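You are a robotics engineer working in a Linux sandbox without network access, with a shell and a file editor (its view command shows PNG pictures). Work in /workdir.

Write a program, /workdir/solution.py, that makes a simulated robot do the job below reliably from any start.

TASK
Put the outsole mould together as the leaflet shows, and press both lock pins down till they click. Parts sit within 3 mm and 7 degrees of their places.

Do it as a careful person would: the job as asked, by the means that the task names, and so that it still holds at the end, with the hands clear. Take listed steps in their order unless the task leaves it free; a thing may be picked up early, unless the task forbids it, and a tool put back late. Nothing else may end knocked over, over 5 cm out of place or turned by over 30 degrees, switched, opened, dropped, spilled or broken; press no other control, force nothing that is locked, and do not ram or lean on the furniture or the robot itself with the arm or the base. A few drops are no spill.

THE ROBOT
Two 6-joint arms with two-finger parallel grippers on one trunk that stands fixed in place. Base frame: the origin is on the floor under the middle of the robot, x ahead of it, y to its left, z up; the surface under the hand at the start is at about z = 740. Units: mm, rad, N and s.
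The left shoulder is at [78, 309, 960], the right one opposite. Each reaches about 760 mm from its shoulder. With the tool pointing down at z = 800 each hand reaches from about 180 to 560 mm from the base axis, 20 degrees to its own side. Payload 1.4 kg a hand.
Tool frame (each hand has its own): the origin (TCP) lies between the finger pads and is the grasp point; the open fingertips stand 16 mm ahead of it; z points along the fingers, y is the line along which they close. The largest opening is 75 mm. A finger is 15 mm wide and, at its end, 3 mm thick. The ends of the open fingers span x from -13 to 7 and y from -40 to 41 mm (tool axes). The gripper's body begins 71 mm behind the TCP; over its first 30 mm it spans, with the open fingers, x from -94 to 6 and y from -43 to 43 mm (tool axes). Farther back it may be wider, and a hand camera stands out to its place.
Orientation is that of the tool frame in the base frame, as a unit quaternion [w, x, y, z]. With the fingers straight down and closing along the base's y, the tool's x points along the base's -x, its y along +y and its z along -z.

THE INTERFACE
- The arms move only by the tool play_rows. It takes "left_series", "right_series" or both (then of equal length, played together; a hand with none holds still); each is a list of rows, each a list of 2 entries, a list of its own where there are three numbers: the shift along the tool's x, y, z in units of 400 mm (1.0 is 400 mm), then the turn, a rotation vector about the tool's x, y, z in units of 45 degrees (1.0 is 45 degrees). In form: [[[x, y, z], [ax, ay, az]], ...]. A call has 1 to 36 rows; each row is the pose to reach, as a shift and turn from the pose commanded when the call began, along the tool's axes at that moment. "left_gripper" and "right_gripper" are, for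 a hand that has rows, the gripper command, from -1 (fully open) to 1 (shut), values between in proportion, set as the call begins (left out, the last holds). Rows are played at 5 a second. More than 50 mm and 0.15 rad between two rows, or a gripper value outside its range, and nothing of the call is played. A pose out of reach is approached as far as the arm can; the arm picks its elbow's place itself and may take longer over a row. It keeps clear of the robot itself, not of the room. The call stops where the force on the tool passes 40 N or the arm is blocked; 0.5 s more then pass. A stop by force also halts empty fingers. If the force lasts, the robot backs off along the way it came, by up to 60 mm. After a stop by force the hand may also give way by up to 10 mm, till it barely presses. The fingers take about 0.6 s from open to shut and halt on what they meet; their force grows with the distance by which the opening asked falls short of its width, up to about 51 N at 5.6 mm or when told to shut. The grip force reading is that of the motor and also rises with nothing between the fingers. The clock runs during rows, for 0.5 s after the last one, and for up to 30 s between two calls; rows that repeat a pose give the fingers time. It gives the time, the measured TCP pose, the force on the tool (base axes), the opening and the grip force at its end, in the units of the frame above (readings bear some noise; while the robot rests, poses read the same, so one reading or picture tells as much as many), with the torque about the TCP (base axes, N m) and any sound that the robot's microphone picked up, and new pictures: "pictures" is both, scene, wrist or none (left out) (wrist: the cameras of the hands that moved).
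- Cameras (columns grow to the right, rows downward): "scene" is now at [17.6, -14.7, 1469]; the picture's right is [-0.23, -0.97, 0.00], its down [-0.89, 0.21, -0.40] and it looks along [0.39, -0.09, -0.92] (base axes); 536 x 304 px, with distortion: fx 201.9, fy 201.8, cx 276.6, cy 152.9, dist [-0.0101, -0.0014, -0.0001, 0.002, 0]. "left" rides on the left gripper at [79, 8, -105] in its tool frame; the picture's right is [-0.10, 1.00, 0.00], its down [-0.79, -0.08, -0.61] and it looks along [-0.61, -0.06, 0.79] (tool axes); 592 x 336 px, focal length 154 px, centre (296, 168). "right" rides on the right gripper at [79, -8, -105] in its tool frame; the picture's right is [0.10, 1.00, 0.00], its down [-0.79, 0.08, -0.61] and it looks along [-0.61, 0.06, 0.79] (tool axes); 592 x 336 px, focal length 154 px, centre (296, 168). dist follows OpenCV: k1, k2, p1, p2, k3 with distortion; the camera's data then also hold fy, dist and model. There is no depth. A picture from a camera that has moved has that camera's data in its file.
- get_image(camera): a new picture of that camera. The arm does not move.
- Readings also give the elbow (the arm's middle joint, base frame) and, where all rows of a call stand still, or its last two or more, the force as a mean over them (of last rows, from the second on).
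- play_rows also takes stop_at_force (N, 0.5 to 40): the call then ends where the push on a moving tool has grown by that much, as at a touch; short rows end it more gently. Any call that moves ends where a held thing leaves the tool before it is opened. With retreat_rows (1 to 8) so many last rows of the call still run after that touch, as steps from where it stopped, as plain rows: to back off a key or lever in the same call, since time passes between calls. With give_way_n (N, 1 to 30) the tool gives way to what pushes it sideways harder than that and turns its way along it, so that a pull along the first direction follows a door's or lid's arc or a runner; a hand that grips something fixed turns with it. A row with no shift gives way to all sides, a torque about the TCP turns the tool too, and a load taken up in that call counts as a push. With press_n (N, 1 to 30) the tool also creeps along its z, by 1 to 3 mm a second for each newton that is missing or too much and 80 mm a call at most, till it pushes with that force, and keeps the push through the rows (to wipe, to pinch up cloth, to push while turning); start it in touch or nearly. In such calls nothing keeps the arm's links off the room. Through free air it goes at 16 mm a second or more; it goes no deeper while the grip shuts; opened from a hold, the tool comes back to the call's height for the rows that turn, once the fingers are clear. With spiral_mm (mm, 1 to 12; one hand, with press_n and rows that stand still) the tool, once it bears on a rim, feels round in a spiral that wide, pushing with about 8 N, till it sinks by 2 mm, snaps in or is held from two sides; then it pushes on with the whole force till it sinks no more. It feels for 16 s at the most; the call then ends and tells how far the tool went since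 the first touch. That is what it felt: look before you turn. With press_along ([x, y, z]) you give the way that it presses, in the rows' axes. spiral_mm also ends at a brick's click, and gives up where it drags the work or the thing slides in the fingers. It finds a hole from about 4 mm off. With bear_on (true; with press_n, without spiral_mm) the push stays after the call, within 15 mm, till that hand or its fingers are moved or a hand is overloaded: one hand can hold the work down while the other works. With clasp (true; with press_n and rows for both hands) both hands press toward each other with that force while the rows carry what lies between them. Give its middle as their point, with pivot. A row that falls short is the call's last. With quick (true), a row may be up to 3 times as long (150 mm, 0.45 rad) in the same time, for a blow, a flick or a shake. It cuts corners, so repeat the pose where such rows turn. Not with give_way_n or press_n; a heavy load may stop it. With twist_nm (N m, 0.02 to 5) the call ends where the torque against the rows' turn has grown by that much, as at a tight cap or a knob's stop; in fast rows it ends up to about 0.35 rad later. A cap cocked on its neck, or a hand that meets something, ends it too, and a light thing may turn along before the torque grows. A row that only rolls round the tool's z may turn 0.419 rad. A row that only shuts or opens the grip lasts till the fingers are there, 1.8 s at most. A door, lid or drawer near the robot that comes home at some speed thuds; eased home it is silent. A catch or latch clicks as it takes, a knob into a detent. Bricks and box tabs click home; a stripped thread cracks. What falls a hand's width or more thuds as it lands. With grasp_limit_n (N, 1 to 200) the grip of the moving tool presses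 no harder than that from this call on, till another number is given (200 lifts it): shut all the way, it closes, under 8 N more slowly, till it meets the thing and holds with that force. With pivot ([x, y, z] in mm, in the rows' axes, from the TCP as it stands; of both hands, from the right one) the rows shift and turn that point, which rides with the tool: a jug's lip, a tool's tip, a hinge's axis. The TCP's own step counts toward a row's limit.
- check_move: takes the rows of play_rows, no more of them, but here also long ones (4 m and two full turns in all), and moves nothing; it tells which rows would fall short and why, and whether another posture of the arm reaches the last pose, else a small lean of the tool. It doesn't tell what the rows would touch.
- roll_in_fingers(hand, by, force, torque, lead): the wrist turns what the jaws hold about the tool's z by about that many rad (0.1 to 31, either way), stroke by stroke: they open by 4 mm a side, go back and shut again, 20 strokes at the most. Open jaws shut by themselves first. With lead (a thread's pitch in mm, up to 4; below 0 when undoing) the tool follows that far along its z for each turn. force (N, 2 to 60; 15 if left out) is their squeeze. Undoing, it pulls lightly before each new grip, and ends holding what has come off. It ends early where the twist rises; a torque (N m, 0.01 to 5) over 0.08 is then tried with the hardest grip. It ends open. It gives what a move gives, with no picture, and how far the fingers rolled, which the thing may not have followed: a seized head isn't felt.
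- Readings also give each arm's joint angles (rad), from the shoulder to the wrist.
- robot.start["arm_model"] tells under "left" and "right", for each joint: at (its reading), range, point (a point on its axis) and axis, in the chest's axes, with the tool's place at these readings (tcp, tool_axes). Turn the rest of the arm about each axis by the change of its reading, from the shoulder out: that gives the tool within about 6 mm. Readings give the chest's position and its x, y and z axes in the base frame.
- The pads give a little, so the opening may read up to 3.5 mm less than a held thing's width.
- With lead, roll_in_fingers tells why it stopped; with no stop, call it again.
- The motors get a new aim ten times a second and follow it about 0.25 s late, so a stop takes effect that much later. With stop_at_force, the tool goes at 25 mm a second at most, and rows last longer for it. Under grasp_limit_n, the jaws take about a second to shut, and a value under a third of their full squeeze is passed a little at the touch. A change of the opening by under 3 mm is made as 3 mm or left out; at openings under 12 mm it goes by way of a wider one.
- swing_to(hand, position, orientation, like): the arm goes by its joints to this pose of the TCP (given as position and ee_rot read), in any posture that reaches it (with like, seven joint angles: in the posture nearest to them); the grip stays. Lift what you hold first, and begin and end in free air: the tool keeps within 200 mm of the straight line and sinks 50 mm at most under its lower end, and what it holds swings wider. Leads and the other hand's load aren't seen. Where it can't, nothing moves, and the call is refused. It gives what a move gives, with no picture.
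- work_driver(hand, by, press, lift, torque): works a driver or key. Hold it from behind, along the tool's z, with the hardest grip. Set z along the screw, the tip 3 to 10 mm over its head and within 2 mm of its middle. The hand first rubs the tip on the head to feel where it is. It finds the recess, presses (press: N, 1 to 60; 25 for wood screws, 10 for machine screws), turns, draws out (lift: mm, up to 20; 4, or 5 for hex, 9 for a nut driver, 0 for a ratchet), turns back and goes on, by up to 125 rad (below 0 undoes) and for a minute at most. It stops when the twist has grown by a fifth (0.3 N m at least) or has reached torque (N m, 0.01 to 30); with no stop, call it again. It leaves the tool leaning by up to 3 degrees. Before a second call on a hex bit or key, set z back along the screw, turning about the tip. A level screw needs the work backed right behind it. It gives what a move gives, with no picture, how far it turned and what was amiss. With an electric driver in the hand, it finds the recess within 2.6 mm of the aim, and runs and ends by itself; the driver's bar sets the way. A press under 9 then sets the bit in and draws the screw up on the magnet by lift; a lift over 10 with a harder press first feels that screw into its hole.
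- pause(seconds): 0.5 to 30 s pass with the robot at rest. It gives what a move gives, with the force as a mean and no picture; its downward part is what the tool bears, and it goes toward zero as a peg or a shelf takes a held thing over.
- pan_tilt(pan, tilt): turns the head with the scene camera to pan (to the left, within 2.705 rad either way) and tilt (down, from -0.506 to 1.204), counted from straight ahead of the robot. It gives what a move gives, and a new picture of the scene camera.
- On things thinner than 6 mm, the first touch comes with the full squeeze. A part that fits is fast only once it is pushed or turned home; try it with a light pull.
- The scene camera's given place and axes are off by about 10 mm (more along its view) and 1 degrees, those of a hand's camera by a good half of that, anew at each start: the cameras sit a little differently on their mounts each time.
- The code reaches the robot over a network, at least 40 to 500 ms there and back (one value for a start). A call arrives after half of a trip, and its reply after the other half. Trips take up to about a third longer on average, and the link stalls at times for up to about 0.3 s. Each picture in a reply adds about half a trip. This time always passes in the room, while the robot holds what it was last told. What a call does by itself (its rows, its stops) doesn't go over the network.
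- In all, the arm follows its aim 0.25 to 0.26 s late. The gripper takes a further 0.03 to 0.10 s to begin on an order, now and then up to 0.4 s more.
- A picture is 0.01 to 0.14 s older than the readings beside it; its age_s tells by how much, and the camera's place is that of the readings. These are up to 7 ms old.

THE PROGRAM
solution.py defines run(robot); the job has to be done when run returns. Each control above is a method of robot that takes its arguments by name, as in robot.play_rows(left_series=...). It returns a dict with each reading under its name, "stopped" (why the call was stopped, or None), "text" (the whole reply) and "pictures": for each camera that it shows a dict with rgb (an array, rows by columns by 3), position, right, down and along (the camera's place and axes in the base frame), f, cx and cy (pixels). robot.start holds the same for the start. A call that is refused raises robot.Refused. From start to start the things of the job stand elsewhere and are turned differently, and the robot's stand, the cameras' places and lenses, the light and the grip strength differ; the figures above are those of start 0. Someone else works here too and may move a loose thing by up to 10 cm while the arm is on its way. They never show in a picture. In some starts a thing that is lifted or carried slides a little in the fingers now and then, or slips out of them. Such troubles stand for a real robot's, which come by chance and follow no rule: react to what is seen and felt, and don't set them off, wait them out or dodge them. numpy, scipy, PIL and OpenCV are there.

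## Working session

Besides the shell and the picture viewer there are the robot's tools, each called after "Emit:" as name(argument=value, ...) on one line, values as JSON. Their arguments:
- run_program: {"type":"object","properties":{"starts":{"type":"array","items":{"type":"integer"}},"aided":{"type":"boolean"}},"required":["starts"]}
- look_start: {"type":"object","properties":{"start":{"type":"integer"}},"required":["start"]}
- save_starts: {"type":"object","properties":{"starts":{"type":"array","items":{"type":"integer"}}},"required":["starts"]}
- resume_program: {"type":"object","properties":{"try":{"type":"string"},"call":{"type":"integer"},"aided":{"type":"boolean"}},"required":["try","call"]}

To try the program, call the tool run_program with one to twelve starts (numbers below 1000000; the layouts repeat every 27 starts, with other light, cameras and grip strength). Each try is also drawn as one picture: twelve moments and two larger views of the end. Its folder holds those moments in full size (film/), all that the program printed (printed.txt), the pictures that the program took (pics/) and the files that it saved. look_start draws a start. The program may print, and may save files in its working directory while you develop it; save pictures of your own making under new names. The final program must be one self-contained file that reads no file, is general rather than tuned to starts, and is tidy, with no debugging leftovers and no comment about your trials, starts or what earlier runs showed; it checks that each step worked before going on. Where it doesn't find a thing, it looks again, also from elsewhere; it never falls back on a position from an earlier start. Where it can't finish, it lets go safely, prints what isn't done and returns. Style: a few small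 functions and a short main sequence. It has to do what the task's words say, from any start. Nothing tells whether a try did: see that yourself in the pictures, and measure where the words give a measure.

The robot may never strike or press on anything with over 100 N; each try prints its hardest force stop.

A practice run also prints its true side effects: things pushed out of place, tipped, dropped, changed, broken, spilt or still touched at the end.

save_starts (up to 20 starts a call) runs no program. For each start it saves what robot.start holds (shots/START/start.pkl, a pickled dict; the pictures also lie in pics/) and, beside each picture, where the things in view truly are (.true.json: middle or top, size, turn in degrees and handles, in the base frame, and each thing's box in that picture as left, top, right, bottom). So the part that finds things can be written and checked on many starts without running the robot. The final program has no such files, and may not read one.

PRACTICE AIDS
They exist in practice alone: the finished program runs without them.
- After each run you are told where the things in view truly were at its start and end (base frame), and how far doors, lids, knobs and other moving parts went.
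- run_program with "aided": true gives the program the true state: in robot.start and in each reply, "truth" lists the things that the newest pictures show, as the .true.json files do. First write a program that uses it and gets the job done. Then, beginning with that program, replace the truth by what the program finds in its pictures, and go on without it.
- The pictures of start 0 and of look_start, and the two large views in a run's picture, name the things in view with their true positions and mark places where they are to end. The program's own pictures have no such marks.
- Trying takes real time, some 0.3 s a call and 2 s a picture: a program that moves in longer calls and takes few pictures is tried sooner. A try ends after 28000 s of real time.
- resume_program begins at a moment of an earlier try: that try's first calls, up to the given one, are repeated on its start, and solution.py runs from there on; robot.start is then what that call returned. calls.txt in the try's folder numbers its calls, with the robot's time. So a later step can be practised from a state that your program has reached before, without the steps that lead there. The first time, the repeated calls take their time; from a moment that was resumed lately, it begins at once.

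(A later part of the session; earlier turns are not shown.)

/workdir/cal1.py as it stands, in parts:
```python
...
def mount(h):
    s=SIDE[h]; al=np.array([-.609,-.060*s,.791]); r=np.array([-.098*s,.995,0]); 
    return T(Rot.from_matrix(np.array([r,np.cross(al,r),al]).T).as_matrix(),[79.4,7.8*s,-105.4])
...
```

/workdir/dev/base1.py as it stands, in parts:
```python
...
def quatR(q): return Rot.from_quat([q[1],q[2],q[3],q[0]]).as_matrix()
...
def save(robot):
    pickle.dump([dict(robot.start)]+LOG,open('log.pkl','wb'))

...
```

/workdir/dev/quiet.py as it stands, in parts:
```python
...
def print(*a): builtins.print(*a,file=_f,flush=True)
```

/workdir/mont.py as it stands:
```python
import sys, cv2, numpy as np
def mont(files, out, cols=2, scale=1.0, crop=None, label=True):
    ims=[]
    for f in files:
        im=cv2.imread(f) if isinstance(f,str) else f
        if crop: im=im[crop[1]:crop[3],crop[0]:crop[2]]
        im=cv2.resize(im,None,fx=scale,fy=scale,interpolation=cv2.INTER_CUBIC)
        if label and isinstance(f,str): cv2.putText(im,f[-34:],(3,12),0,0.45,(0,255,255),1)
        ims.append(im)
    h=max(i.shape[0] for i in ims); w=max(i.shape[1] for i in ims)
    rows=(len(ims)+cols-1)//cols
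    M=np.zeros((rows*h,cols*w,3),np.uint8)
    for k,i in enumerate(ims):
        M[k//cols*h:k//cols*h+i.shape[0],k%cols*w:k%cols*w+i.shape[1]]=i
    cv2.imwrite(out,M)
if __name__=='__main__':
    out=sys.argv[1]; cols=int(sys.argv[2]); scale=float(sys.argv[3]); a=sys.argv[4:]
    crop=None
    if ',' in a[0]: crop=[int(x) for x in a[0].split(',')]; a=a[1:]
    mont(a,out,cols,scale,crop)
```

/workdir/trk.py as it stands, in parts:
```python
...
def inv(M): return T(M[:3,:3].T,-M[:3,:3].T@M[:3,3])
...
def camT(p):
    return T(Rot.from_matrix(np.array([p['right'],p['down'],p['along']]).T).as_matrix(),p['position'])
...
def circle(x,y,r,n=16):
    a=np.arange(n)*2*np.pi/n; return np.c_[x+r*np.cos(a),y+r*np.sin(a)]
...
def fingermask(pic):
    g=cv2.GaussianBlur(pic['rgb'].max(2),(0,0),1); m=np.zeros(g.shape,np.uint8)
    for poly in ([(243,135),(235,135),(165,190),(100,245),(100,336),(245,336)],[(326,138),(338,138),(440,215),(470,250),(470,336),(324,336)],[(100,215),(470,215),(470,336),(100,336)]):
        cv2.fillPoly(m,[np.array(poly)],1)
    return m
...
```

View /workdir/v/a.png

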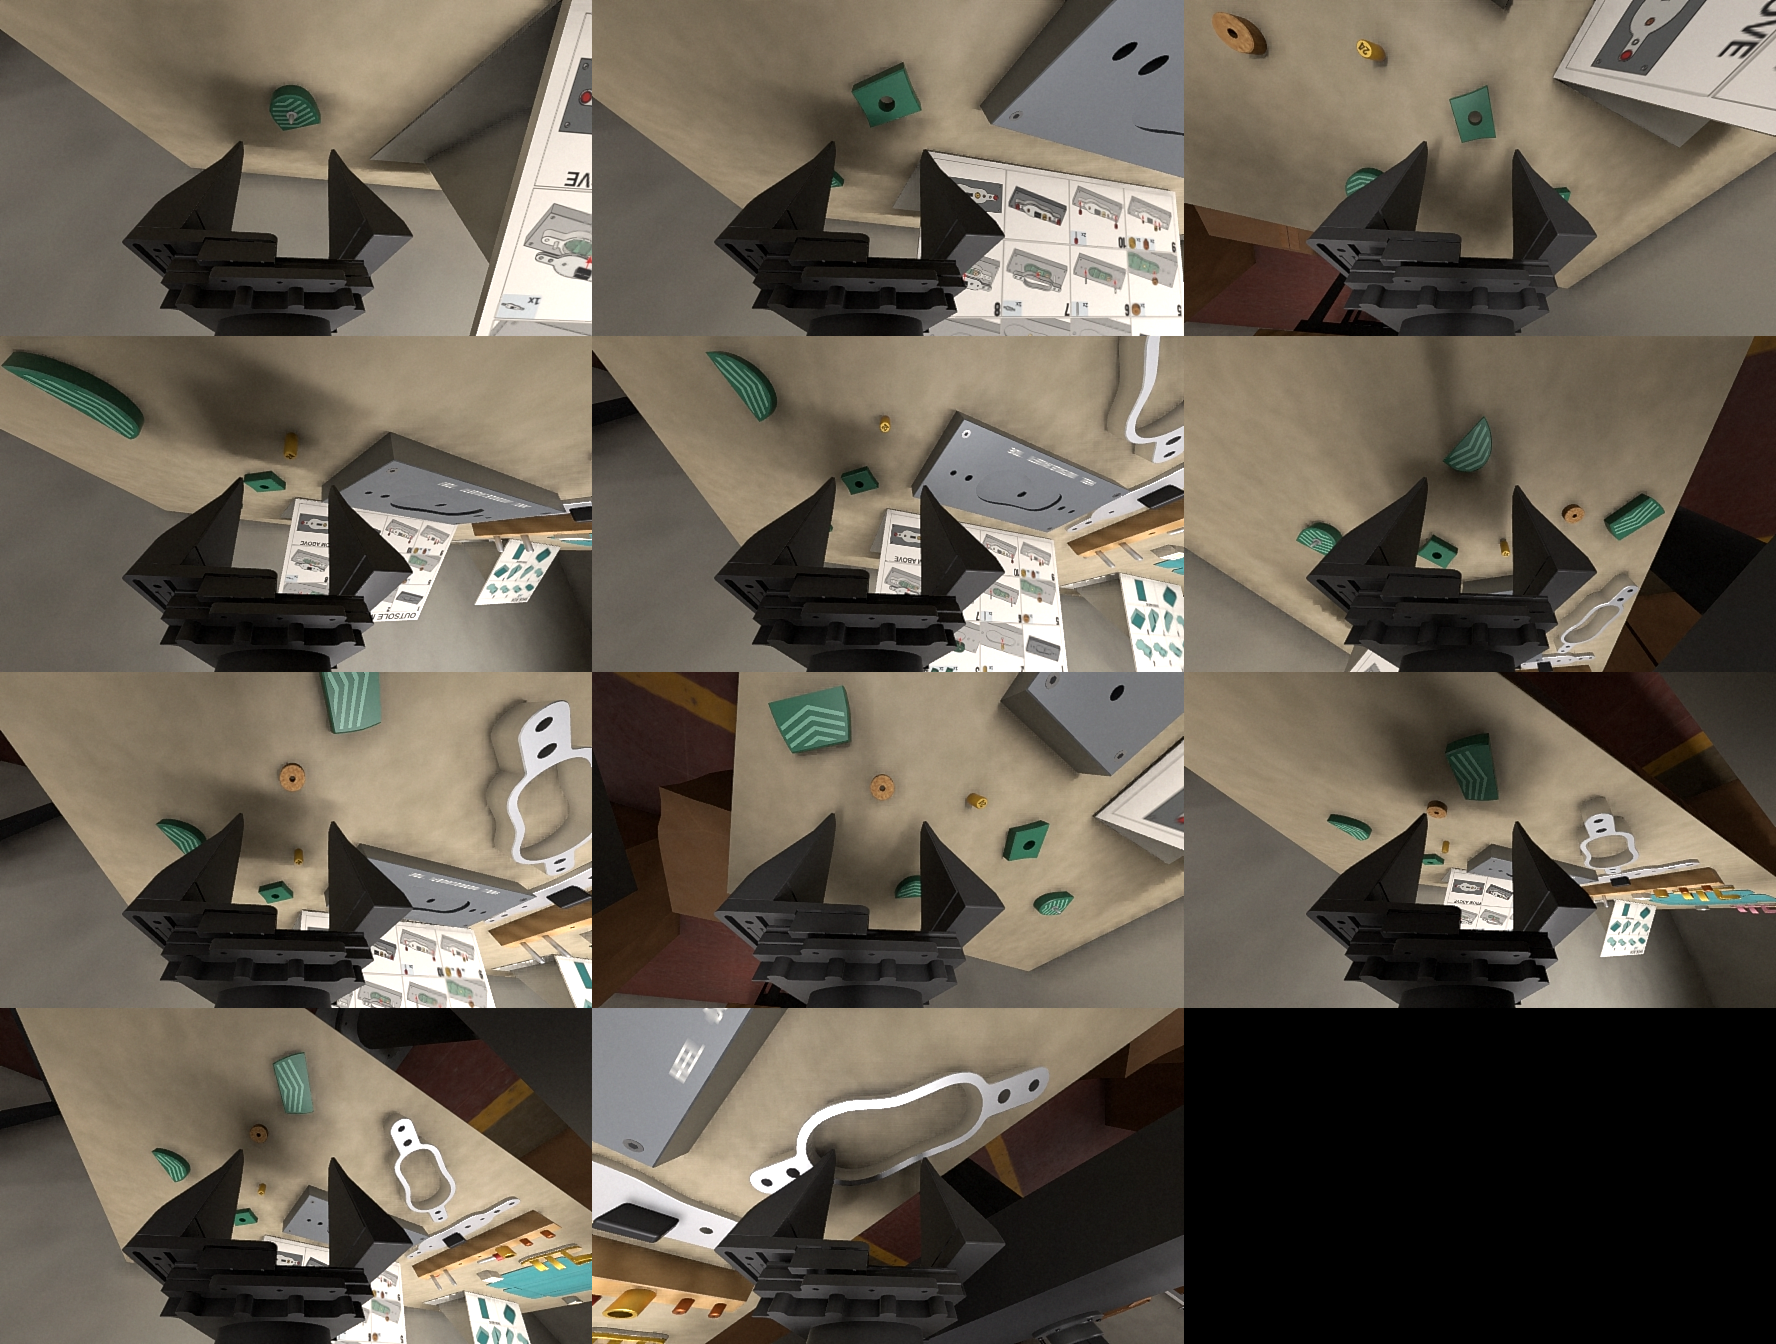

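View /workdir/v/b.png

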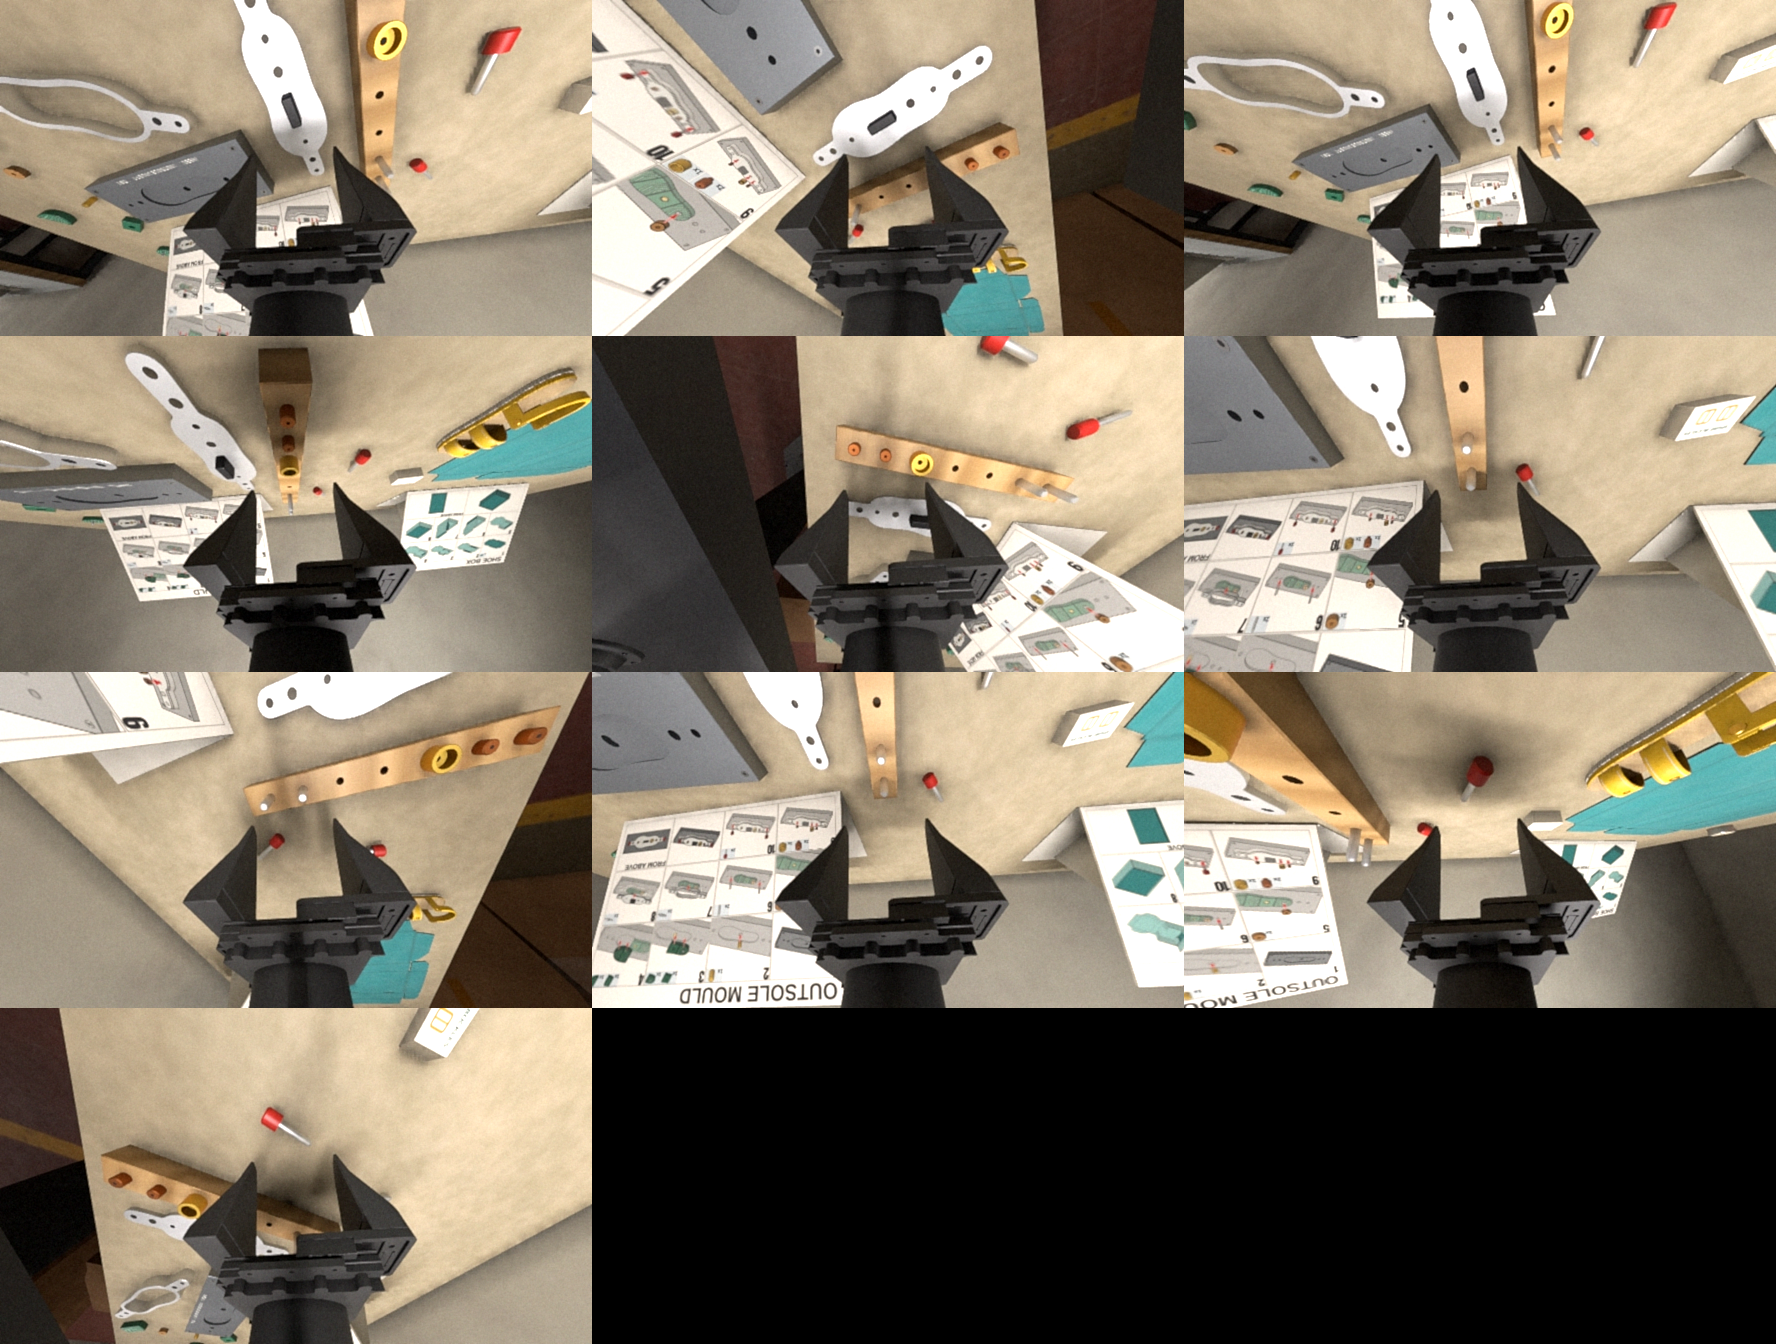

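```bash
cd /workdir; python3 -c "
import json,glob,numpy as np
from mont import mont
mont([f'shots/{s}/pics/000_right.png' for s in (0,1,2,3,4,5,6,8,9,10,11,12,13,14,15,16)],'v/a.png',4,0.75)
for s in range(20):
    T={}
    for c in ('scene','left','right'):
        for t in json.load(open(f'shots/{s}/pics/000_{c}.true.json'))['things']: T[(t['name'],tuple(t['centre']))]=t
    b=[t for t in T.values() if t['name']=='pouring bush'][0]['centre']; dx,dy=b[0]-443,b[1]-235
    out=f'{s} base({550+dx:.0f},{-100+dy:.0f})'
    for n in ('heel t','arch','ball','toe','size','heel f','mould f','mould lid','lock','mould lea'):
        for t in T.values():
            if t['name'].startswith(n): out+=' %s(%d,%d,%d)'%(n.replace('mould ','').replace('heel f','fil')[:4],*t['centre'][:2],t['yaw'])
    print(out)
"
```

```text
0 base(550,-100) heel(619,-313,-77) arch(495,-296,5) ball(365,-392,-114) toe(539,-408,-25) fil(350,-244,-94) f(404,-57,-77) lid(491,147,2) lock(763,113,-56) lock(678,110,-117)
1 base(550,-100) heel(483,-522,-163) arch(670,-346,153) ball(452,-317,-70) toe(579,-387,-141) fil(497,-438,-67) f(438,-57,-97) lid(502,147,0) lock(342,310,171) lock(418,282,-134)
2 base(500,100) heel(327,-238,88) arch(425,-214,-75) ball(515,-224,112) toe(489,-101,-133) size(595,-74,149) fil(609,-196,-7) f(377,0,79) lid(478,348,1) lock(274,246,136) lock(550,280,58) lea(731,49,-90)
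3 base(600,-100) heel(488,-467,100) arch(397,-370,-170) ball(498,-324,2) toe(617,-387,166) size(517,-251,77) fil(574,-310,-144) f(484,-87,-92) lid(540,111,2) lock(393,29,109) lock(696,323,-152)
4 base(550,-100) heel(415,-357,-169) arch(408,-504,-107) ball(498,-383,69) toe(644,-88,155) size(397,-456,-171) fil(335,-435,-66) f(383,-53,-51) lid(475,140,-3) lock(508,276,67) lock(771,185,44)
5 base(500,50) heel(554,-152,-77) arch(379,-139,-43) ball(691,-198,-69) toe(376,-222,-83) fil(508,-286,5) f(368,57,-66) lid(459,288,-8) lock(402,482,102) lock(633,388,-54)
6 base(550,-50) heel(654,-361,176) arch(396,-312,37) ball(444,-418,-72) toe(587,-232,37) fil(347,-219,-31) f(445,-105,-97) lid(486,159,0) lock(398,361,-178) lock(658,225,-6)
7 base(450,0) heel(669,-284,30) arch(520,-224,39) ball(259,-228,128) toe(436,-351,121) size(424,-213,156) fil(331,-248,0) f(290,19,66) lid(375,240,2) lock(406,454,-96) lock(553,418,-57) lea(654,56,-86)
8 base(450,0) heel(263,-270,139) arch(440,-178,11) ball(547,8,-173) toe(464,-324,-40) size(300,-184,56) fil(329,-231,-121) f(301,21,-108) lid(356,265,2) lock(458,441,-133) lock(542,143,-82)
9 base(550,0) heel(499,-316,-119) arch(626,-303,-26) ball(598,-213,155) toe(426,-215,-171) fil(353,-169,-159) f(407,10,-90) lid(503,221,5) lock(477,102,8) lock(324,310,140)
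10 base(550,0) heel(353,-285,29) arch(406,-369,10) ball(480,-274,-133) toe(655,-260,-22) fil(427,-182,112) f(412,-15,120) lid(461,223,-21) lock(583,403,-93) lock(442,410,-100)
11 base(550,50) heel(714,-195,-29) arch(369,-265,46) ball(494,-269,24) toe(571,-172,-21) fil(422,-373,-107) f(426,-48,-69) lid(517,313,2) lock(364,509,-175) lock(569,234,-90)
12 base(550,100) heel(645,-183,101) arch(553,-162,-21) ball(642,41,75) toe(473,-168,-172) size(570,-261,-20) fil(630,-289,-98) f(443,57,95) lid(536,306,-11) lock(340,123,-110) lock(350,277,102)
13 base(450,50) heel(601,-267,-9) arch(470,-153,35) ball(393,-174,27) toe(587,-328,-85) size(420,-373,-57) fil(533,-230,-147) f(304,60,-108) lid(436,504,169) lock(246,510,-167) lock(607,340,18)
14 base(550,50) heel(378,-275,41) arch(460,-121,-156) ball(527,-187,-165) toe(617,-355,-85) size(470,-232,-168) fil(662,129,74) f(424,82,-100) lid(526,306,3) lock(733,386,-66) lock(446,439,-51)
15 base(550,-50) heel(706,-281,34) arch(645,-56,-45) ball(622,-270,-89) toe(520,-233,-44) size(445,-219,175) fil(446,-136,139) f(368,-118,91) lid(488,141,22) lock(550,328,118) lock(350,337,70)
16 base(450,-100) heel(552,-337,50) arch(338,-368,172) ball(476,-514,-14) toe(285,-446,-61) fil(370,-282,8) f(277,-96,-80) lid(296,127,172) lock(306,292,-93) lock(573,45,3)
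17 base(500,-50) heel(380,-300,-114) arch(305,-371,-160) ball(494,-371,-177) toe(581,-399,-82) size(380,-449,-55) fil(403,-204,6) f(379,-25,79) lid(459,170,178) lock(272,138,95)
18 base(450,-50) heel(229,-90,-40) arch(437,-317,-52) ball(424,-453,-168) toe(532,61,109) size(554,-121,100) fil(530,-234,114) f(337,-143,-83) lid(436,165,-5) lock(233,127,-119) lock(534,375,-108) lea(698,-119,-90)
19 base(550,50) arch(625,-173,-176) ball(450,28,38) toe(588,-253,30) size(462,-267,-52) fil(356,-119,-154) f(351,73,-86) lid(479,280,0) lock(443,161,89) lock(387,353,-107)
```

View /workdir/v/a.png

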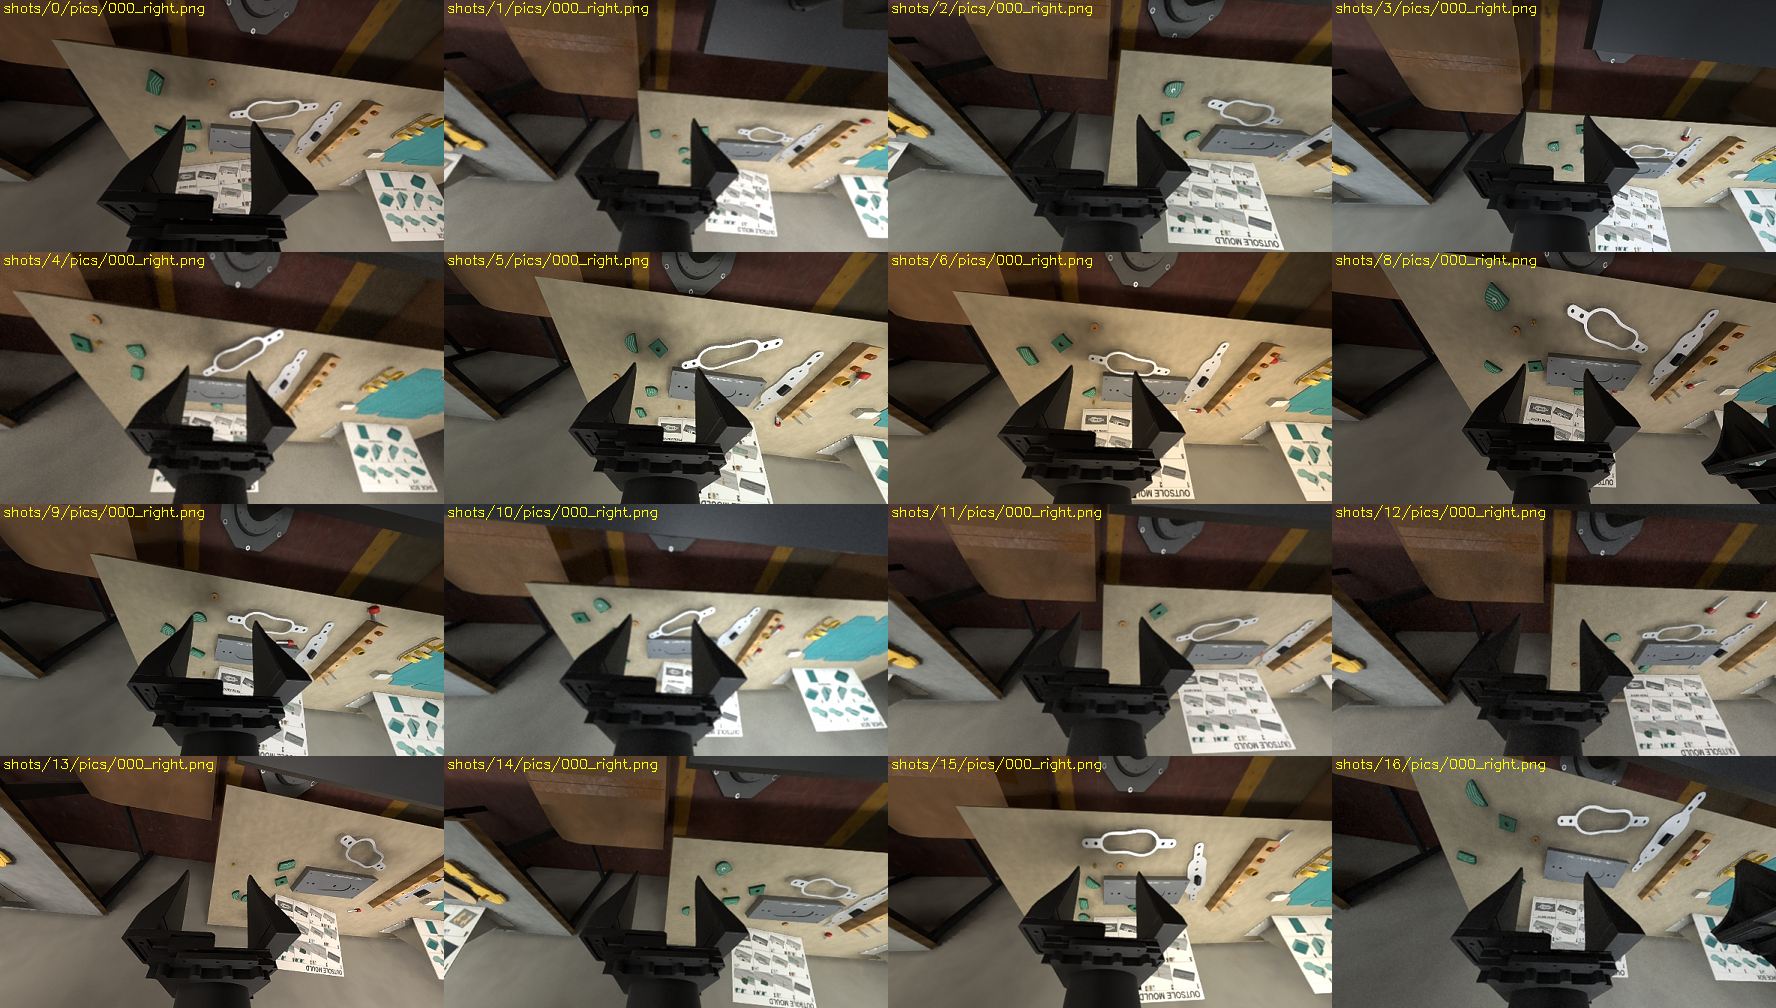

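```bash
cd /workdir; python3 -c "
from trk import *
for s in list(range(20))+[27,28,54]:
    o=pickle.load(open(f'shots/{s}/start.pkl','rb'))
    out=f'{s:2d}'
    for h in ('left','right'):
        p=o['pictures'][h]; M=inv(T(quatR(o[h+'_ee_rot']),o[h+'_position']))@camT(p)
        out+=f\" | {p['rgb'].shape[:2]} f {p['f']:.1f} {p['cx']} {p['cy']} {p.get('dist')} {M[:3,3]} {np.round(M[:3,2]*100,1)}\"
    print(out, np.round(o['chest position']))
print(o.keys()); print(o['pictures']['left'].keys()); print(o['pictures']['scene'].keys())
"
```

```text
 0 | (336, 592) f 153.8 296.0 168.0 None [  79.     8.6 -105.2] [-61.   -6.1  79. ] | (336, 592) f 153.8 296.0 168.0 None [  79.6   -6.7 -105.2] [-60.8   6.1  79.1] [ -0.  -0. 960.]
 1 | (336, 592) f 153.8 296.0 168.0 None [  79.9    7.1 -105.3] [-60.9  -6.   79.1] | (336, 592) f 153.8 296.0 168.0 None [  78.9   -8.9 -105.5] [-60.8   6.   79.2] [ -0.   0. 960.]
 2 | (336, 592) f 153.8 296.0 168.0 None [  79.9    8.4 -105.6] [-60.9  -5.8  79.1] | (336, 592) f 153.8 296.0 168.0 None [  80.2   -8.  -105.2] [-61.1   6.2  78.9] [  0.   0. 960.]
 3 | (336, 592) f 153.8 296.0 168.0 None [  79.7    7.4 -105.2] [-61.2  -6.   78.9] | (336, 592) f 153.8 296.0 168.0 None [  78.7   -8.7 -105.1] [-61.   6.  79.] [ -0.   0. 960.]
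 4 | (336, 592) f 153.8 296.0 168.0 None [  78.7    8.  -105.6] [-61.  -6.  79.] | (336, 592) f 153.8 296.0 168.0 None [  78.6   -6.8 -105.4] [-61.   6.  79.] [  0.  -0. 960.]
 5 | (336, 592) f 153.8 296.0 168.0 None [  79.1    8.3 -105.4] [-61.   -6.1  79. ] | (336, 592) f 153.8 296.0 168.0 None [  79.6   -6.6 -105.4] [-60.9   5.7  79.1] [ -0.   0. 960.]
 6 | (336, 592) f 153.8 296.0 168.0 None [  80.     7.6 -104.4] [-61.  -6.  79.] | (336, 592) f 153.8 296.0 168.0 None [  78.1   -7.4 -105.7] [-61.    6.1  79. ] [ -0.  -0. 960.]
 7 | (336, 592) f 153.8 296.0 168.0 None [  79.1    6.9 -105.5] [-61.  -6.  79.] | (336, 592) f 153.8 296.0 168.0 None [  78.6   -8.1 -105.2] [-61.    5.9  79. ] [  0.   0. 960.]
 8 | (336, 592) f 153.8 296.0 168.0 None [  79.2    8.1 -105.3] [-61.1  -5.9  78.9] | (336, 592) f 153.8 296.0 168.0 None [  79.4   -7.1 -105.5] [-60.9   6.2  79. ] [ -0.  -0. 960.]
 9 | (336, 592) f 153.8 296.0 168.0 None [  78.2    8.3 -105.8] [-60.8  -6.   79.2] | (336, 592) f 153.8 296.0 168.0 None [  79.2   -6.6 -105.6] [-60.9   5.9  79.1] [ -0.  -0. 960.]
10 | (336, 592) f 153.8 296.0 168.0 None [  79.6    6.9 -105.6] [-60.9  -6.1  79.1] | (336, 592) f 153.8 296.0 168.0 None [  78.1   -8.5 -105.6] [-60.9   5.9  79.1] [  0.   0. 960.]
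11 | (336, 592) f 153.8 296.0 168.0 None [  80.1    7.6 -105.7] [-60.9  -6.   79.1] | (336, 592) f 153.8 296.0 168.0 None [  79.9   -8.5 -105.1] [-61.   6.  79.] [  0.   0. 960.]
12 | (336, 592) f 153.8 296.0 168.0 None [  79.1    8.6 -105.5] [-60.9  -6.   79.1] | (336, 592) f 153.8 296.0 168.0 None [  79.6   -6.7 -105.7] [-60.9   6.1  79.1] [  0.   0. 960.]
13 | (336, 592) f 153.8 296.0 168.0 None [  79.4    7.5 -105. ] [-60.8  -6.1  79.2] | (336, 592) f 153.8 296.0 168.0 None [  78.    -7.3 -105.8] [-60.8   5.9  79.2] [  0.  -0. 960.]
14 | (336, 592) f 153.8 296.0 168.0 None [  79.5    6.8 -105.5] [-61.  -6.  79.] | (336, 592) f 153.8 296.0 168.0 None [  78.3   -8.3 -105.1] [-61.1   6.   79. ] [  0.   0. 960.]
15 | (336, 592) f 153.8 296.0 168.0 None [  79.3    8.8 -105.6] [-60.9  -6.1  79.1] | (336, 592) f 153.8 296.0 168.0 None [  80.3   -6.9 -105.5] [-60.8   6.   79.1] [ -0.  -0. 960.]
16 | (336, 592) f 153.8 296.0 168.0 None [  78.8    8.8 -105.7] [-60.9  -6.1  79.1] | (336, 592) f 153.8 296.0 168.0 None [  80.1   -6.5 -105.6] [-61.    5.7  79. ] [  0.  -0. 960.]
17 | (336, 592) f 153.8 296.0 168.0 None [  78.1    8.  -105.6] [-61.   -5.8  79. ] | (336, 592) f 153.8 296.0 168.0 None [  78.8   -6.8 -105.4] [-60.9   6.   79.1] [  0.   0. 960.]
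18 | (336, 592) f 153.8 296.0 168.0 None [  79.7    8.  -105.5] [-60.8  -5.9  79.2] | (336, 592) f 153.8 296.0 168.0 None [  80.4   -8.3 -104.6] [-60.8   6.2  79.1] [ -0.  -0. 960.]
19 | (336, 592) f 153.8 296.0 168.0 None [  79.6    7.1 -105.5] [-60.8  -6.1  79.1] | (336, 592) f 153.8 296.0 168.0 None [  79.    -8.4 -105.5] [-60.9   5.8  79.1] [  0.  -0. 960.]
27 | (336, 592) f 153.8 296.0 168.0 None [  79.     8.4 -105.7] [-60.8  -6.   79.2] | (336, 592) f 153.8 296.0 168.0 None [  80.1   -7.2 -105.6] [-60.8   6.   79.1] [  0.   0. 960.]
28 | (336, 592) f 153.8 296.0 168.0 None [  78.4    7.9 -106.1] [-60.7  -6.   79.2] | (336, 592) f 153.8 296.0 168.0 None [  78.9   -6.3 -105.6] [-60.8   6.   79.2] [  0.   0. 960.]
54 | (336, 592) f 153.8 296.0 168.0 None [  78.8    8.4 -105.9] [-60.9  -6.1  79.1] | (336, 592) f 153.8 296.0 168.0 None [  78.8   -6.6 -105.6] [-61.    6.   79.1] [  0.  -0. 960.]
dict_keys(['stopped', 'text', 't', 'left_position', 'left_ee_rot', 'left_wrist_force', 'left_torque', 'left_width', 'left_grasp_force', 'left_joint angles', 'left_elbow', 'right_position', 'right_ee_rot', 'right_wrist_force', 'right_torque', 'right_width', 'right_grasp_force', 'right_joint angles', 'right_elbow', 'chest position', 'chest axes', 'head pan, tilt', 'pictures', 'arm_model'])
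dict_keys(['position', 'right', 'down', 'along', 'f', 'cx', 'cy', 'age_s', 'rgb'])
dict_keys(['position', 'right', 'down', 'along', 'f', 'cx', 'cy', 'fy', 'dist', 'model', 'age_s', 'rgb'])
```

```bash
cd /workdir; python3 -c "
from trk import *
L=pickle.load(open('runs/009_start7/log.pkl','rb'))
V=[o for o in L if o.get('tag')=='fing']
print([(o['right_width'],list(o['pictures'])) for o in V])
ims=[]
for o in (V[0],V[2],V[4]):
    im=o['pictures']['right']['rgb'][...,::-1]/255.
    im=(im**.5*255).astype(np.uint8)[125:336,110:430]
    im=cv2.resize(im,None,fx=3,fy=3,interpolation=cv2.INTER_CUBIC); ims.append(im)
o=pickle.load(open('shots/3/start.pkl','rb')); im=o['pictures']['right']['rgb'][...,::-1]/255.; ims.append(cv2.resize((im**.5*255).astype(np.uint8)[125:336,130:450],None,fx=3,fy=3,interpolation=cv2.INTER_CUBIC))
mont(ims,'v/a.png',2)
"
```

```text
[(74.9, ['right']), (52.9, ['right']), (29.9, ['right']), (11.2, ['right']), (0.0, ['right'])]
```

View /workdir/v/a.png

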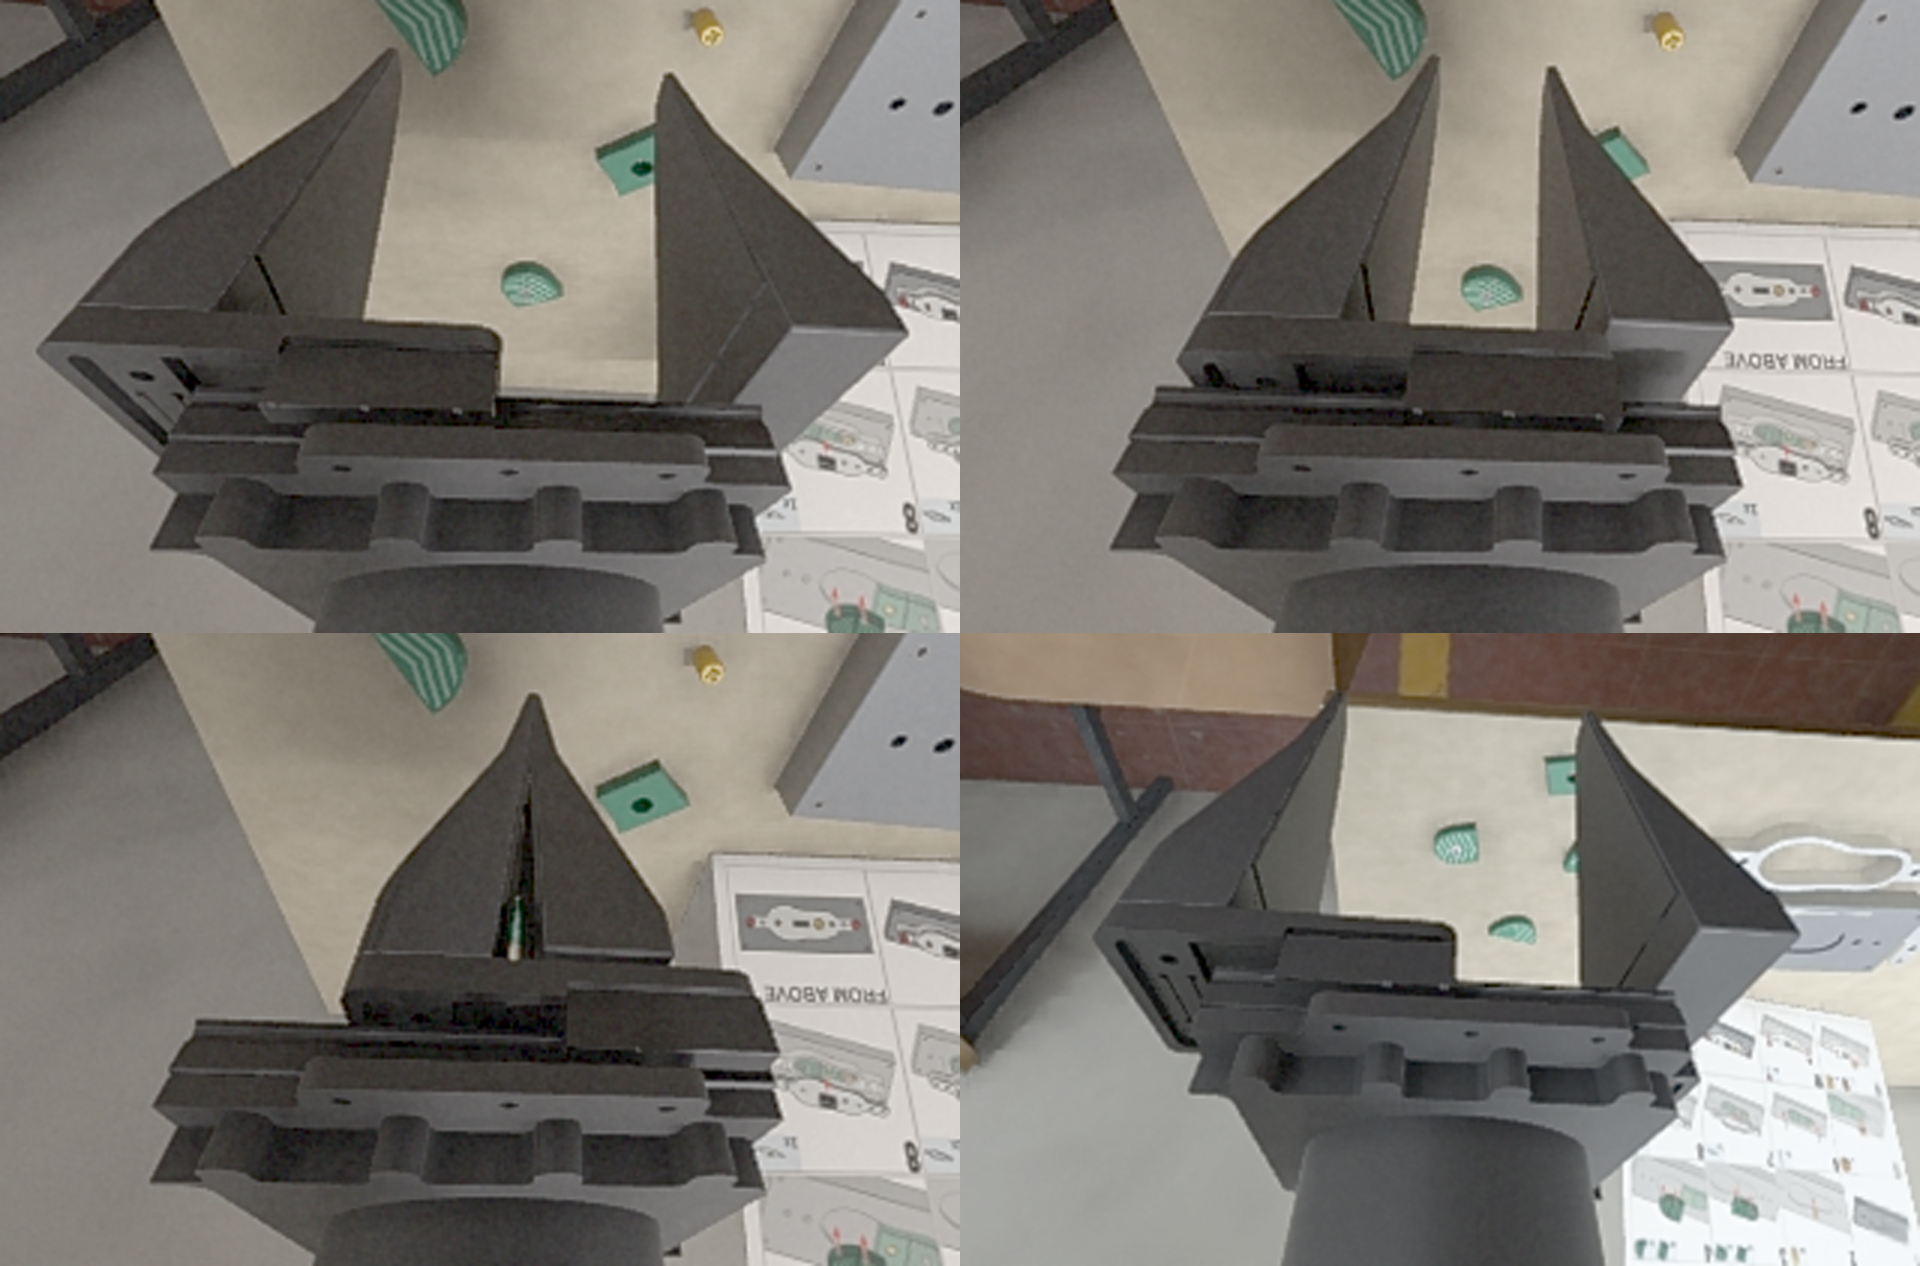

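```bash
cd /workdir; cat > ortho.py <<'E'
from cal1 import *
O,par,Kk=pickle.load(open('v/cal2.pkl','rb'))
def ortho(pic,M,z,w,h,res,x0=0,y0=0):
    u,v=np.meshgrid((np.arange(int(w*res))+.5)/res-w/2+x0,-((np.arange(int(h*res))+.5)/res-h/2)+y0)
    X=ap(M,np.stack([u,v,np.full_like(u,z)],-1)); q=px(pic,X).astype(np.float32)
    im=cv2.remap(pic['rgb'].astype(np.float32),q[...,0],q[...,1],cv2.INTER_LANCZOS4)
    ok=cv2.remap(1-fingermask(pic),q[...,0],q[...,1],cv2.INTER_NEAREST)*(X[...,2]>10)
    gx=np.gradient(q,axis=1)*res; gy=np.gradient(q,axis=0)*res
    a=np.abs(gx[...,0]*gy[...,1]-gx[...,1]*gy[...,0]); s=a/np.sqrt((gx**2).sum(-1)+(gy**2).sum(-1))*1.41
    return im,ok*s
def grid(im,w,h,res,x0=0,y0=0,step=10):
    im=np.ascontiguousarray(np.clip(im[...,::-1],0,255).astype(np.uint8))
    for x in np.arange(-200,201,step):
        for y in np.arange(-200,201,step):
            cv2.circle(im,(int((x-x0+w/2)*res),int((h/2-(y-y0))*res)),2 if x%50==0 and y%50==0 else 1,(0,0,255),-1)
    return im
if __name__=='__main__':
    print(par); S=0;W=0
    for o in O:
        pic=o['pictures'][o['hand']]; im,s=ortho(pic,o['M'],0,310,130,6)
        g=np.median(im[60:-60,60:-60][s[60:-60,60:-60]>0],0); w=s**6
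        S=S+im/g*w[...,None]; W=W+w
    im=S/W[...,None]*150; np.save('v/base_ortho.npy',im)
    cv2.imwrite('v/a.png',grid((im-150)*1.5+150,310,130,6))
E
python3 ortho.py
```

```text
[150.    60.28  94.68 119.88   4.61   3.66 -10.13   5.92   4.01]
```

View /workdir/v/a.png

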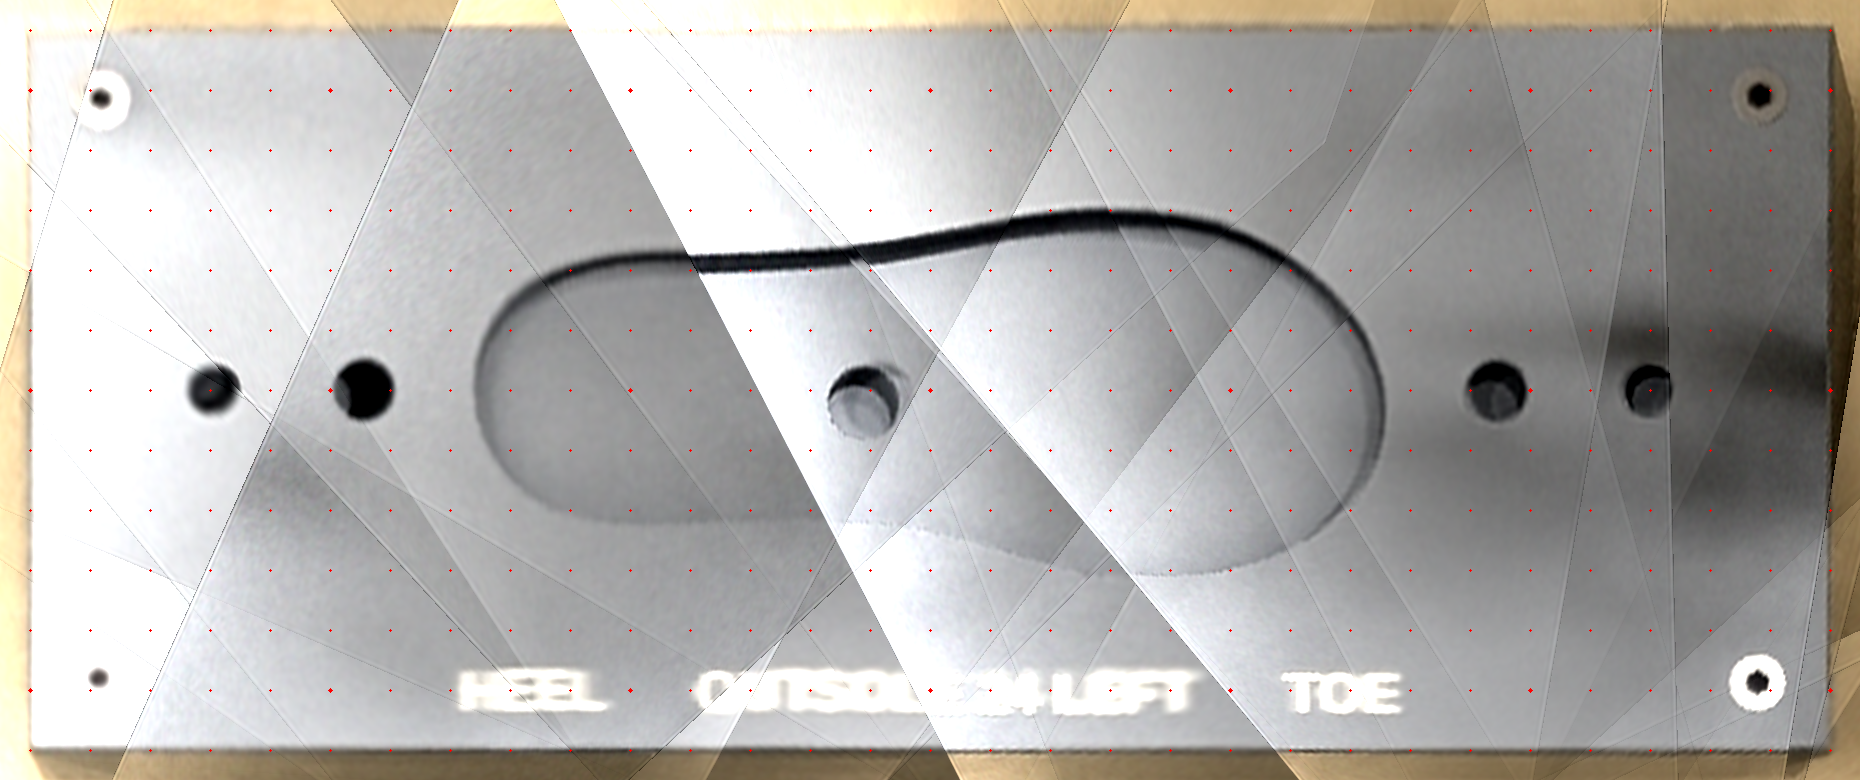

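```bash
cd /workdir; cat > fing.py <<'E'
from cal1 import *
S,par=pickle.load(open('v/cal1.pkl','rb')); th=S['right']; print('mount7',th[12:18])
pic=dict(f=153.8,cx=296,cy=168)
def P(x,y,k): return np.array([(x-960*(k==1)+.5)/3-.5+110,(y-633*(k==2)+.5)/3-.5+125])
obs={'tip':[(0,-1,390,48),(0,1,668,72),(1,-1,1435,56),(1,1,1552,66),(2,-1,531,693),(2,1,537,693)],
'A':[(0,-1,335,98),(0,1,713,132),(1,-1,1395,112),(1,1,1578,128),(2,-1,504,750),(2,1,556,755)],
'B':[(0,-1,160,218),(1,-1,1238,250),(2,-1,385,885)],'Br':[(0,1,885,295),(1,1,1718,280),(2,1,665,915)],
'Cl':[(0,-1,40,350),(1,-1,1178,358),(2,-1,342,1000)],'Cr':[(0,1,906,335),(1,1,1732,322),(2,1,672,958)],
'in':[(0,-1,400,65),(0,1,657,92),(1,-1,1438,72),(1,1,1545,85)],
'pad':[(0,-1,258,255),(0,1,768,285),(1,-1,1363,262),(1,1,1595,275)]}
W=[74.9,29.9,0]
def f(v):
    M=inv(mount('right')@ex(v[:6]*[1,1,1,D,D,D])); r=[]
    for i,(k,L) in enumerate(obs.items()):
        p=v[6+3*i:9+3*i]
        for w,s,x,y in L: r+=list(px(pic,ap(M,[p[0],s*(p[1]+W[w]/2),p[2]]))-P(x,y,w))
    return np.r_[r,(v[:6]-th[12:18])/[2,2,2,.3,.3,.3]]
r=least_squares(f,np.r_[th[12:18],np.tile([0,5,-20],len(obs))]); print(r.x[:6],np.abs(r.fun).max())
for i,k in enumerate(obs): print(k,r.x[6+3*i:9+3*i])
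M=mount('right')@ex(r.x[:6]*[1,1,1,D,D,D])
for w,s,x,y in [(0,-1,366,318),(0,1,657,400),(1,-1,1410,322),(1,1,1536,328)]:
    d=M[:3,:3]@np.r_[(P(x,y,w)-[295.5,167.5])/153.8,1]; print('E',M[:3,3]+d*(s*W[w]/2-M[1,3])/d[1])
print(M[:3,3])
E
python3 fing.py
```

```text
mount7 [ 6.35  2.45  8.81 -0.16  0.61  0.03]
[ 5.86  2.41  8.78 -0.15  0.71 -0.27] 4.8069941031018
tip [ 9.24  0.97 11.91]
A [  9.21   6.06 -14.78]
B [  3.01  25.24 -48.  ]
Br [ 10.39  23.47 -56.44]
Cl [  7.13  23.2  -70.39]
Cr [  9.43  23.57 -63.04]
in [-0.75  1.2  18.53]
pad [  8.57   3.79 -54.92]
E [-42.75 -37.45 -36.14]
E [-48.33  37.45 -50.66]
E [-33.17 -14.95 -41.36]
E [-30.87  14.95 -42.52]
[ 72.73  -1.26 -99.93]
```

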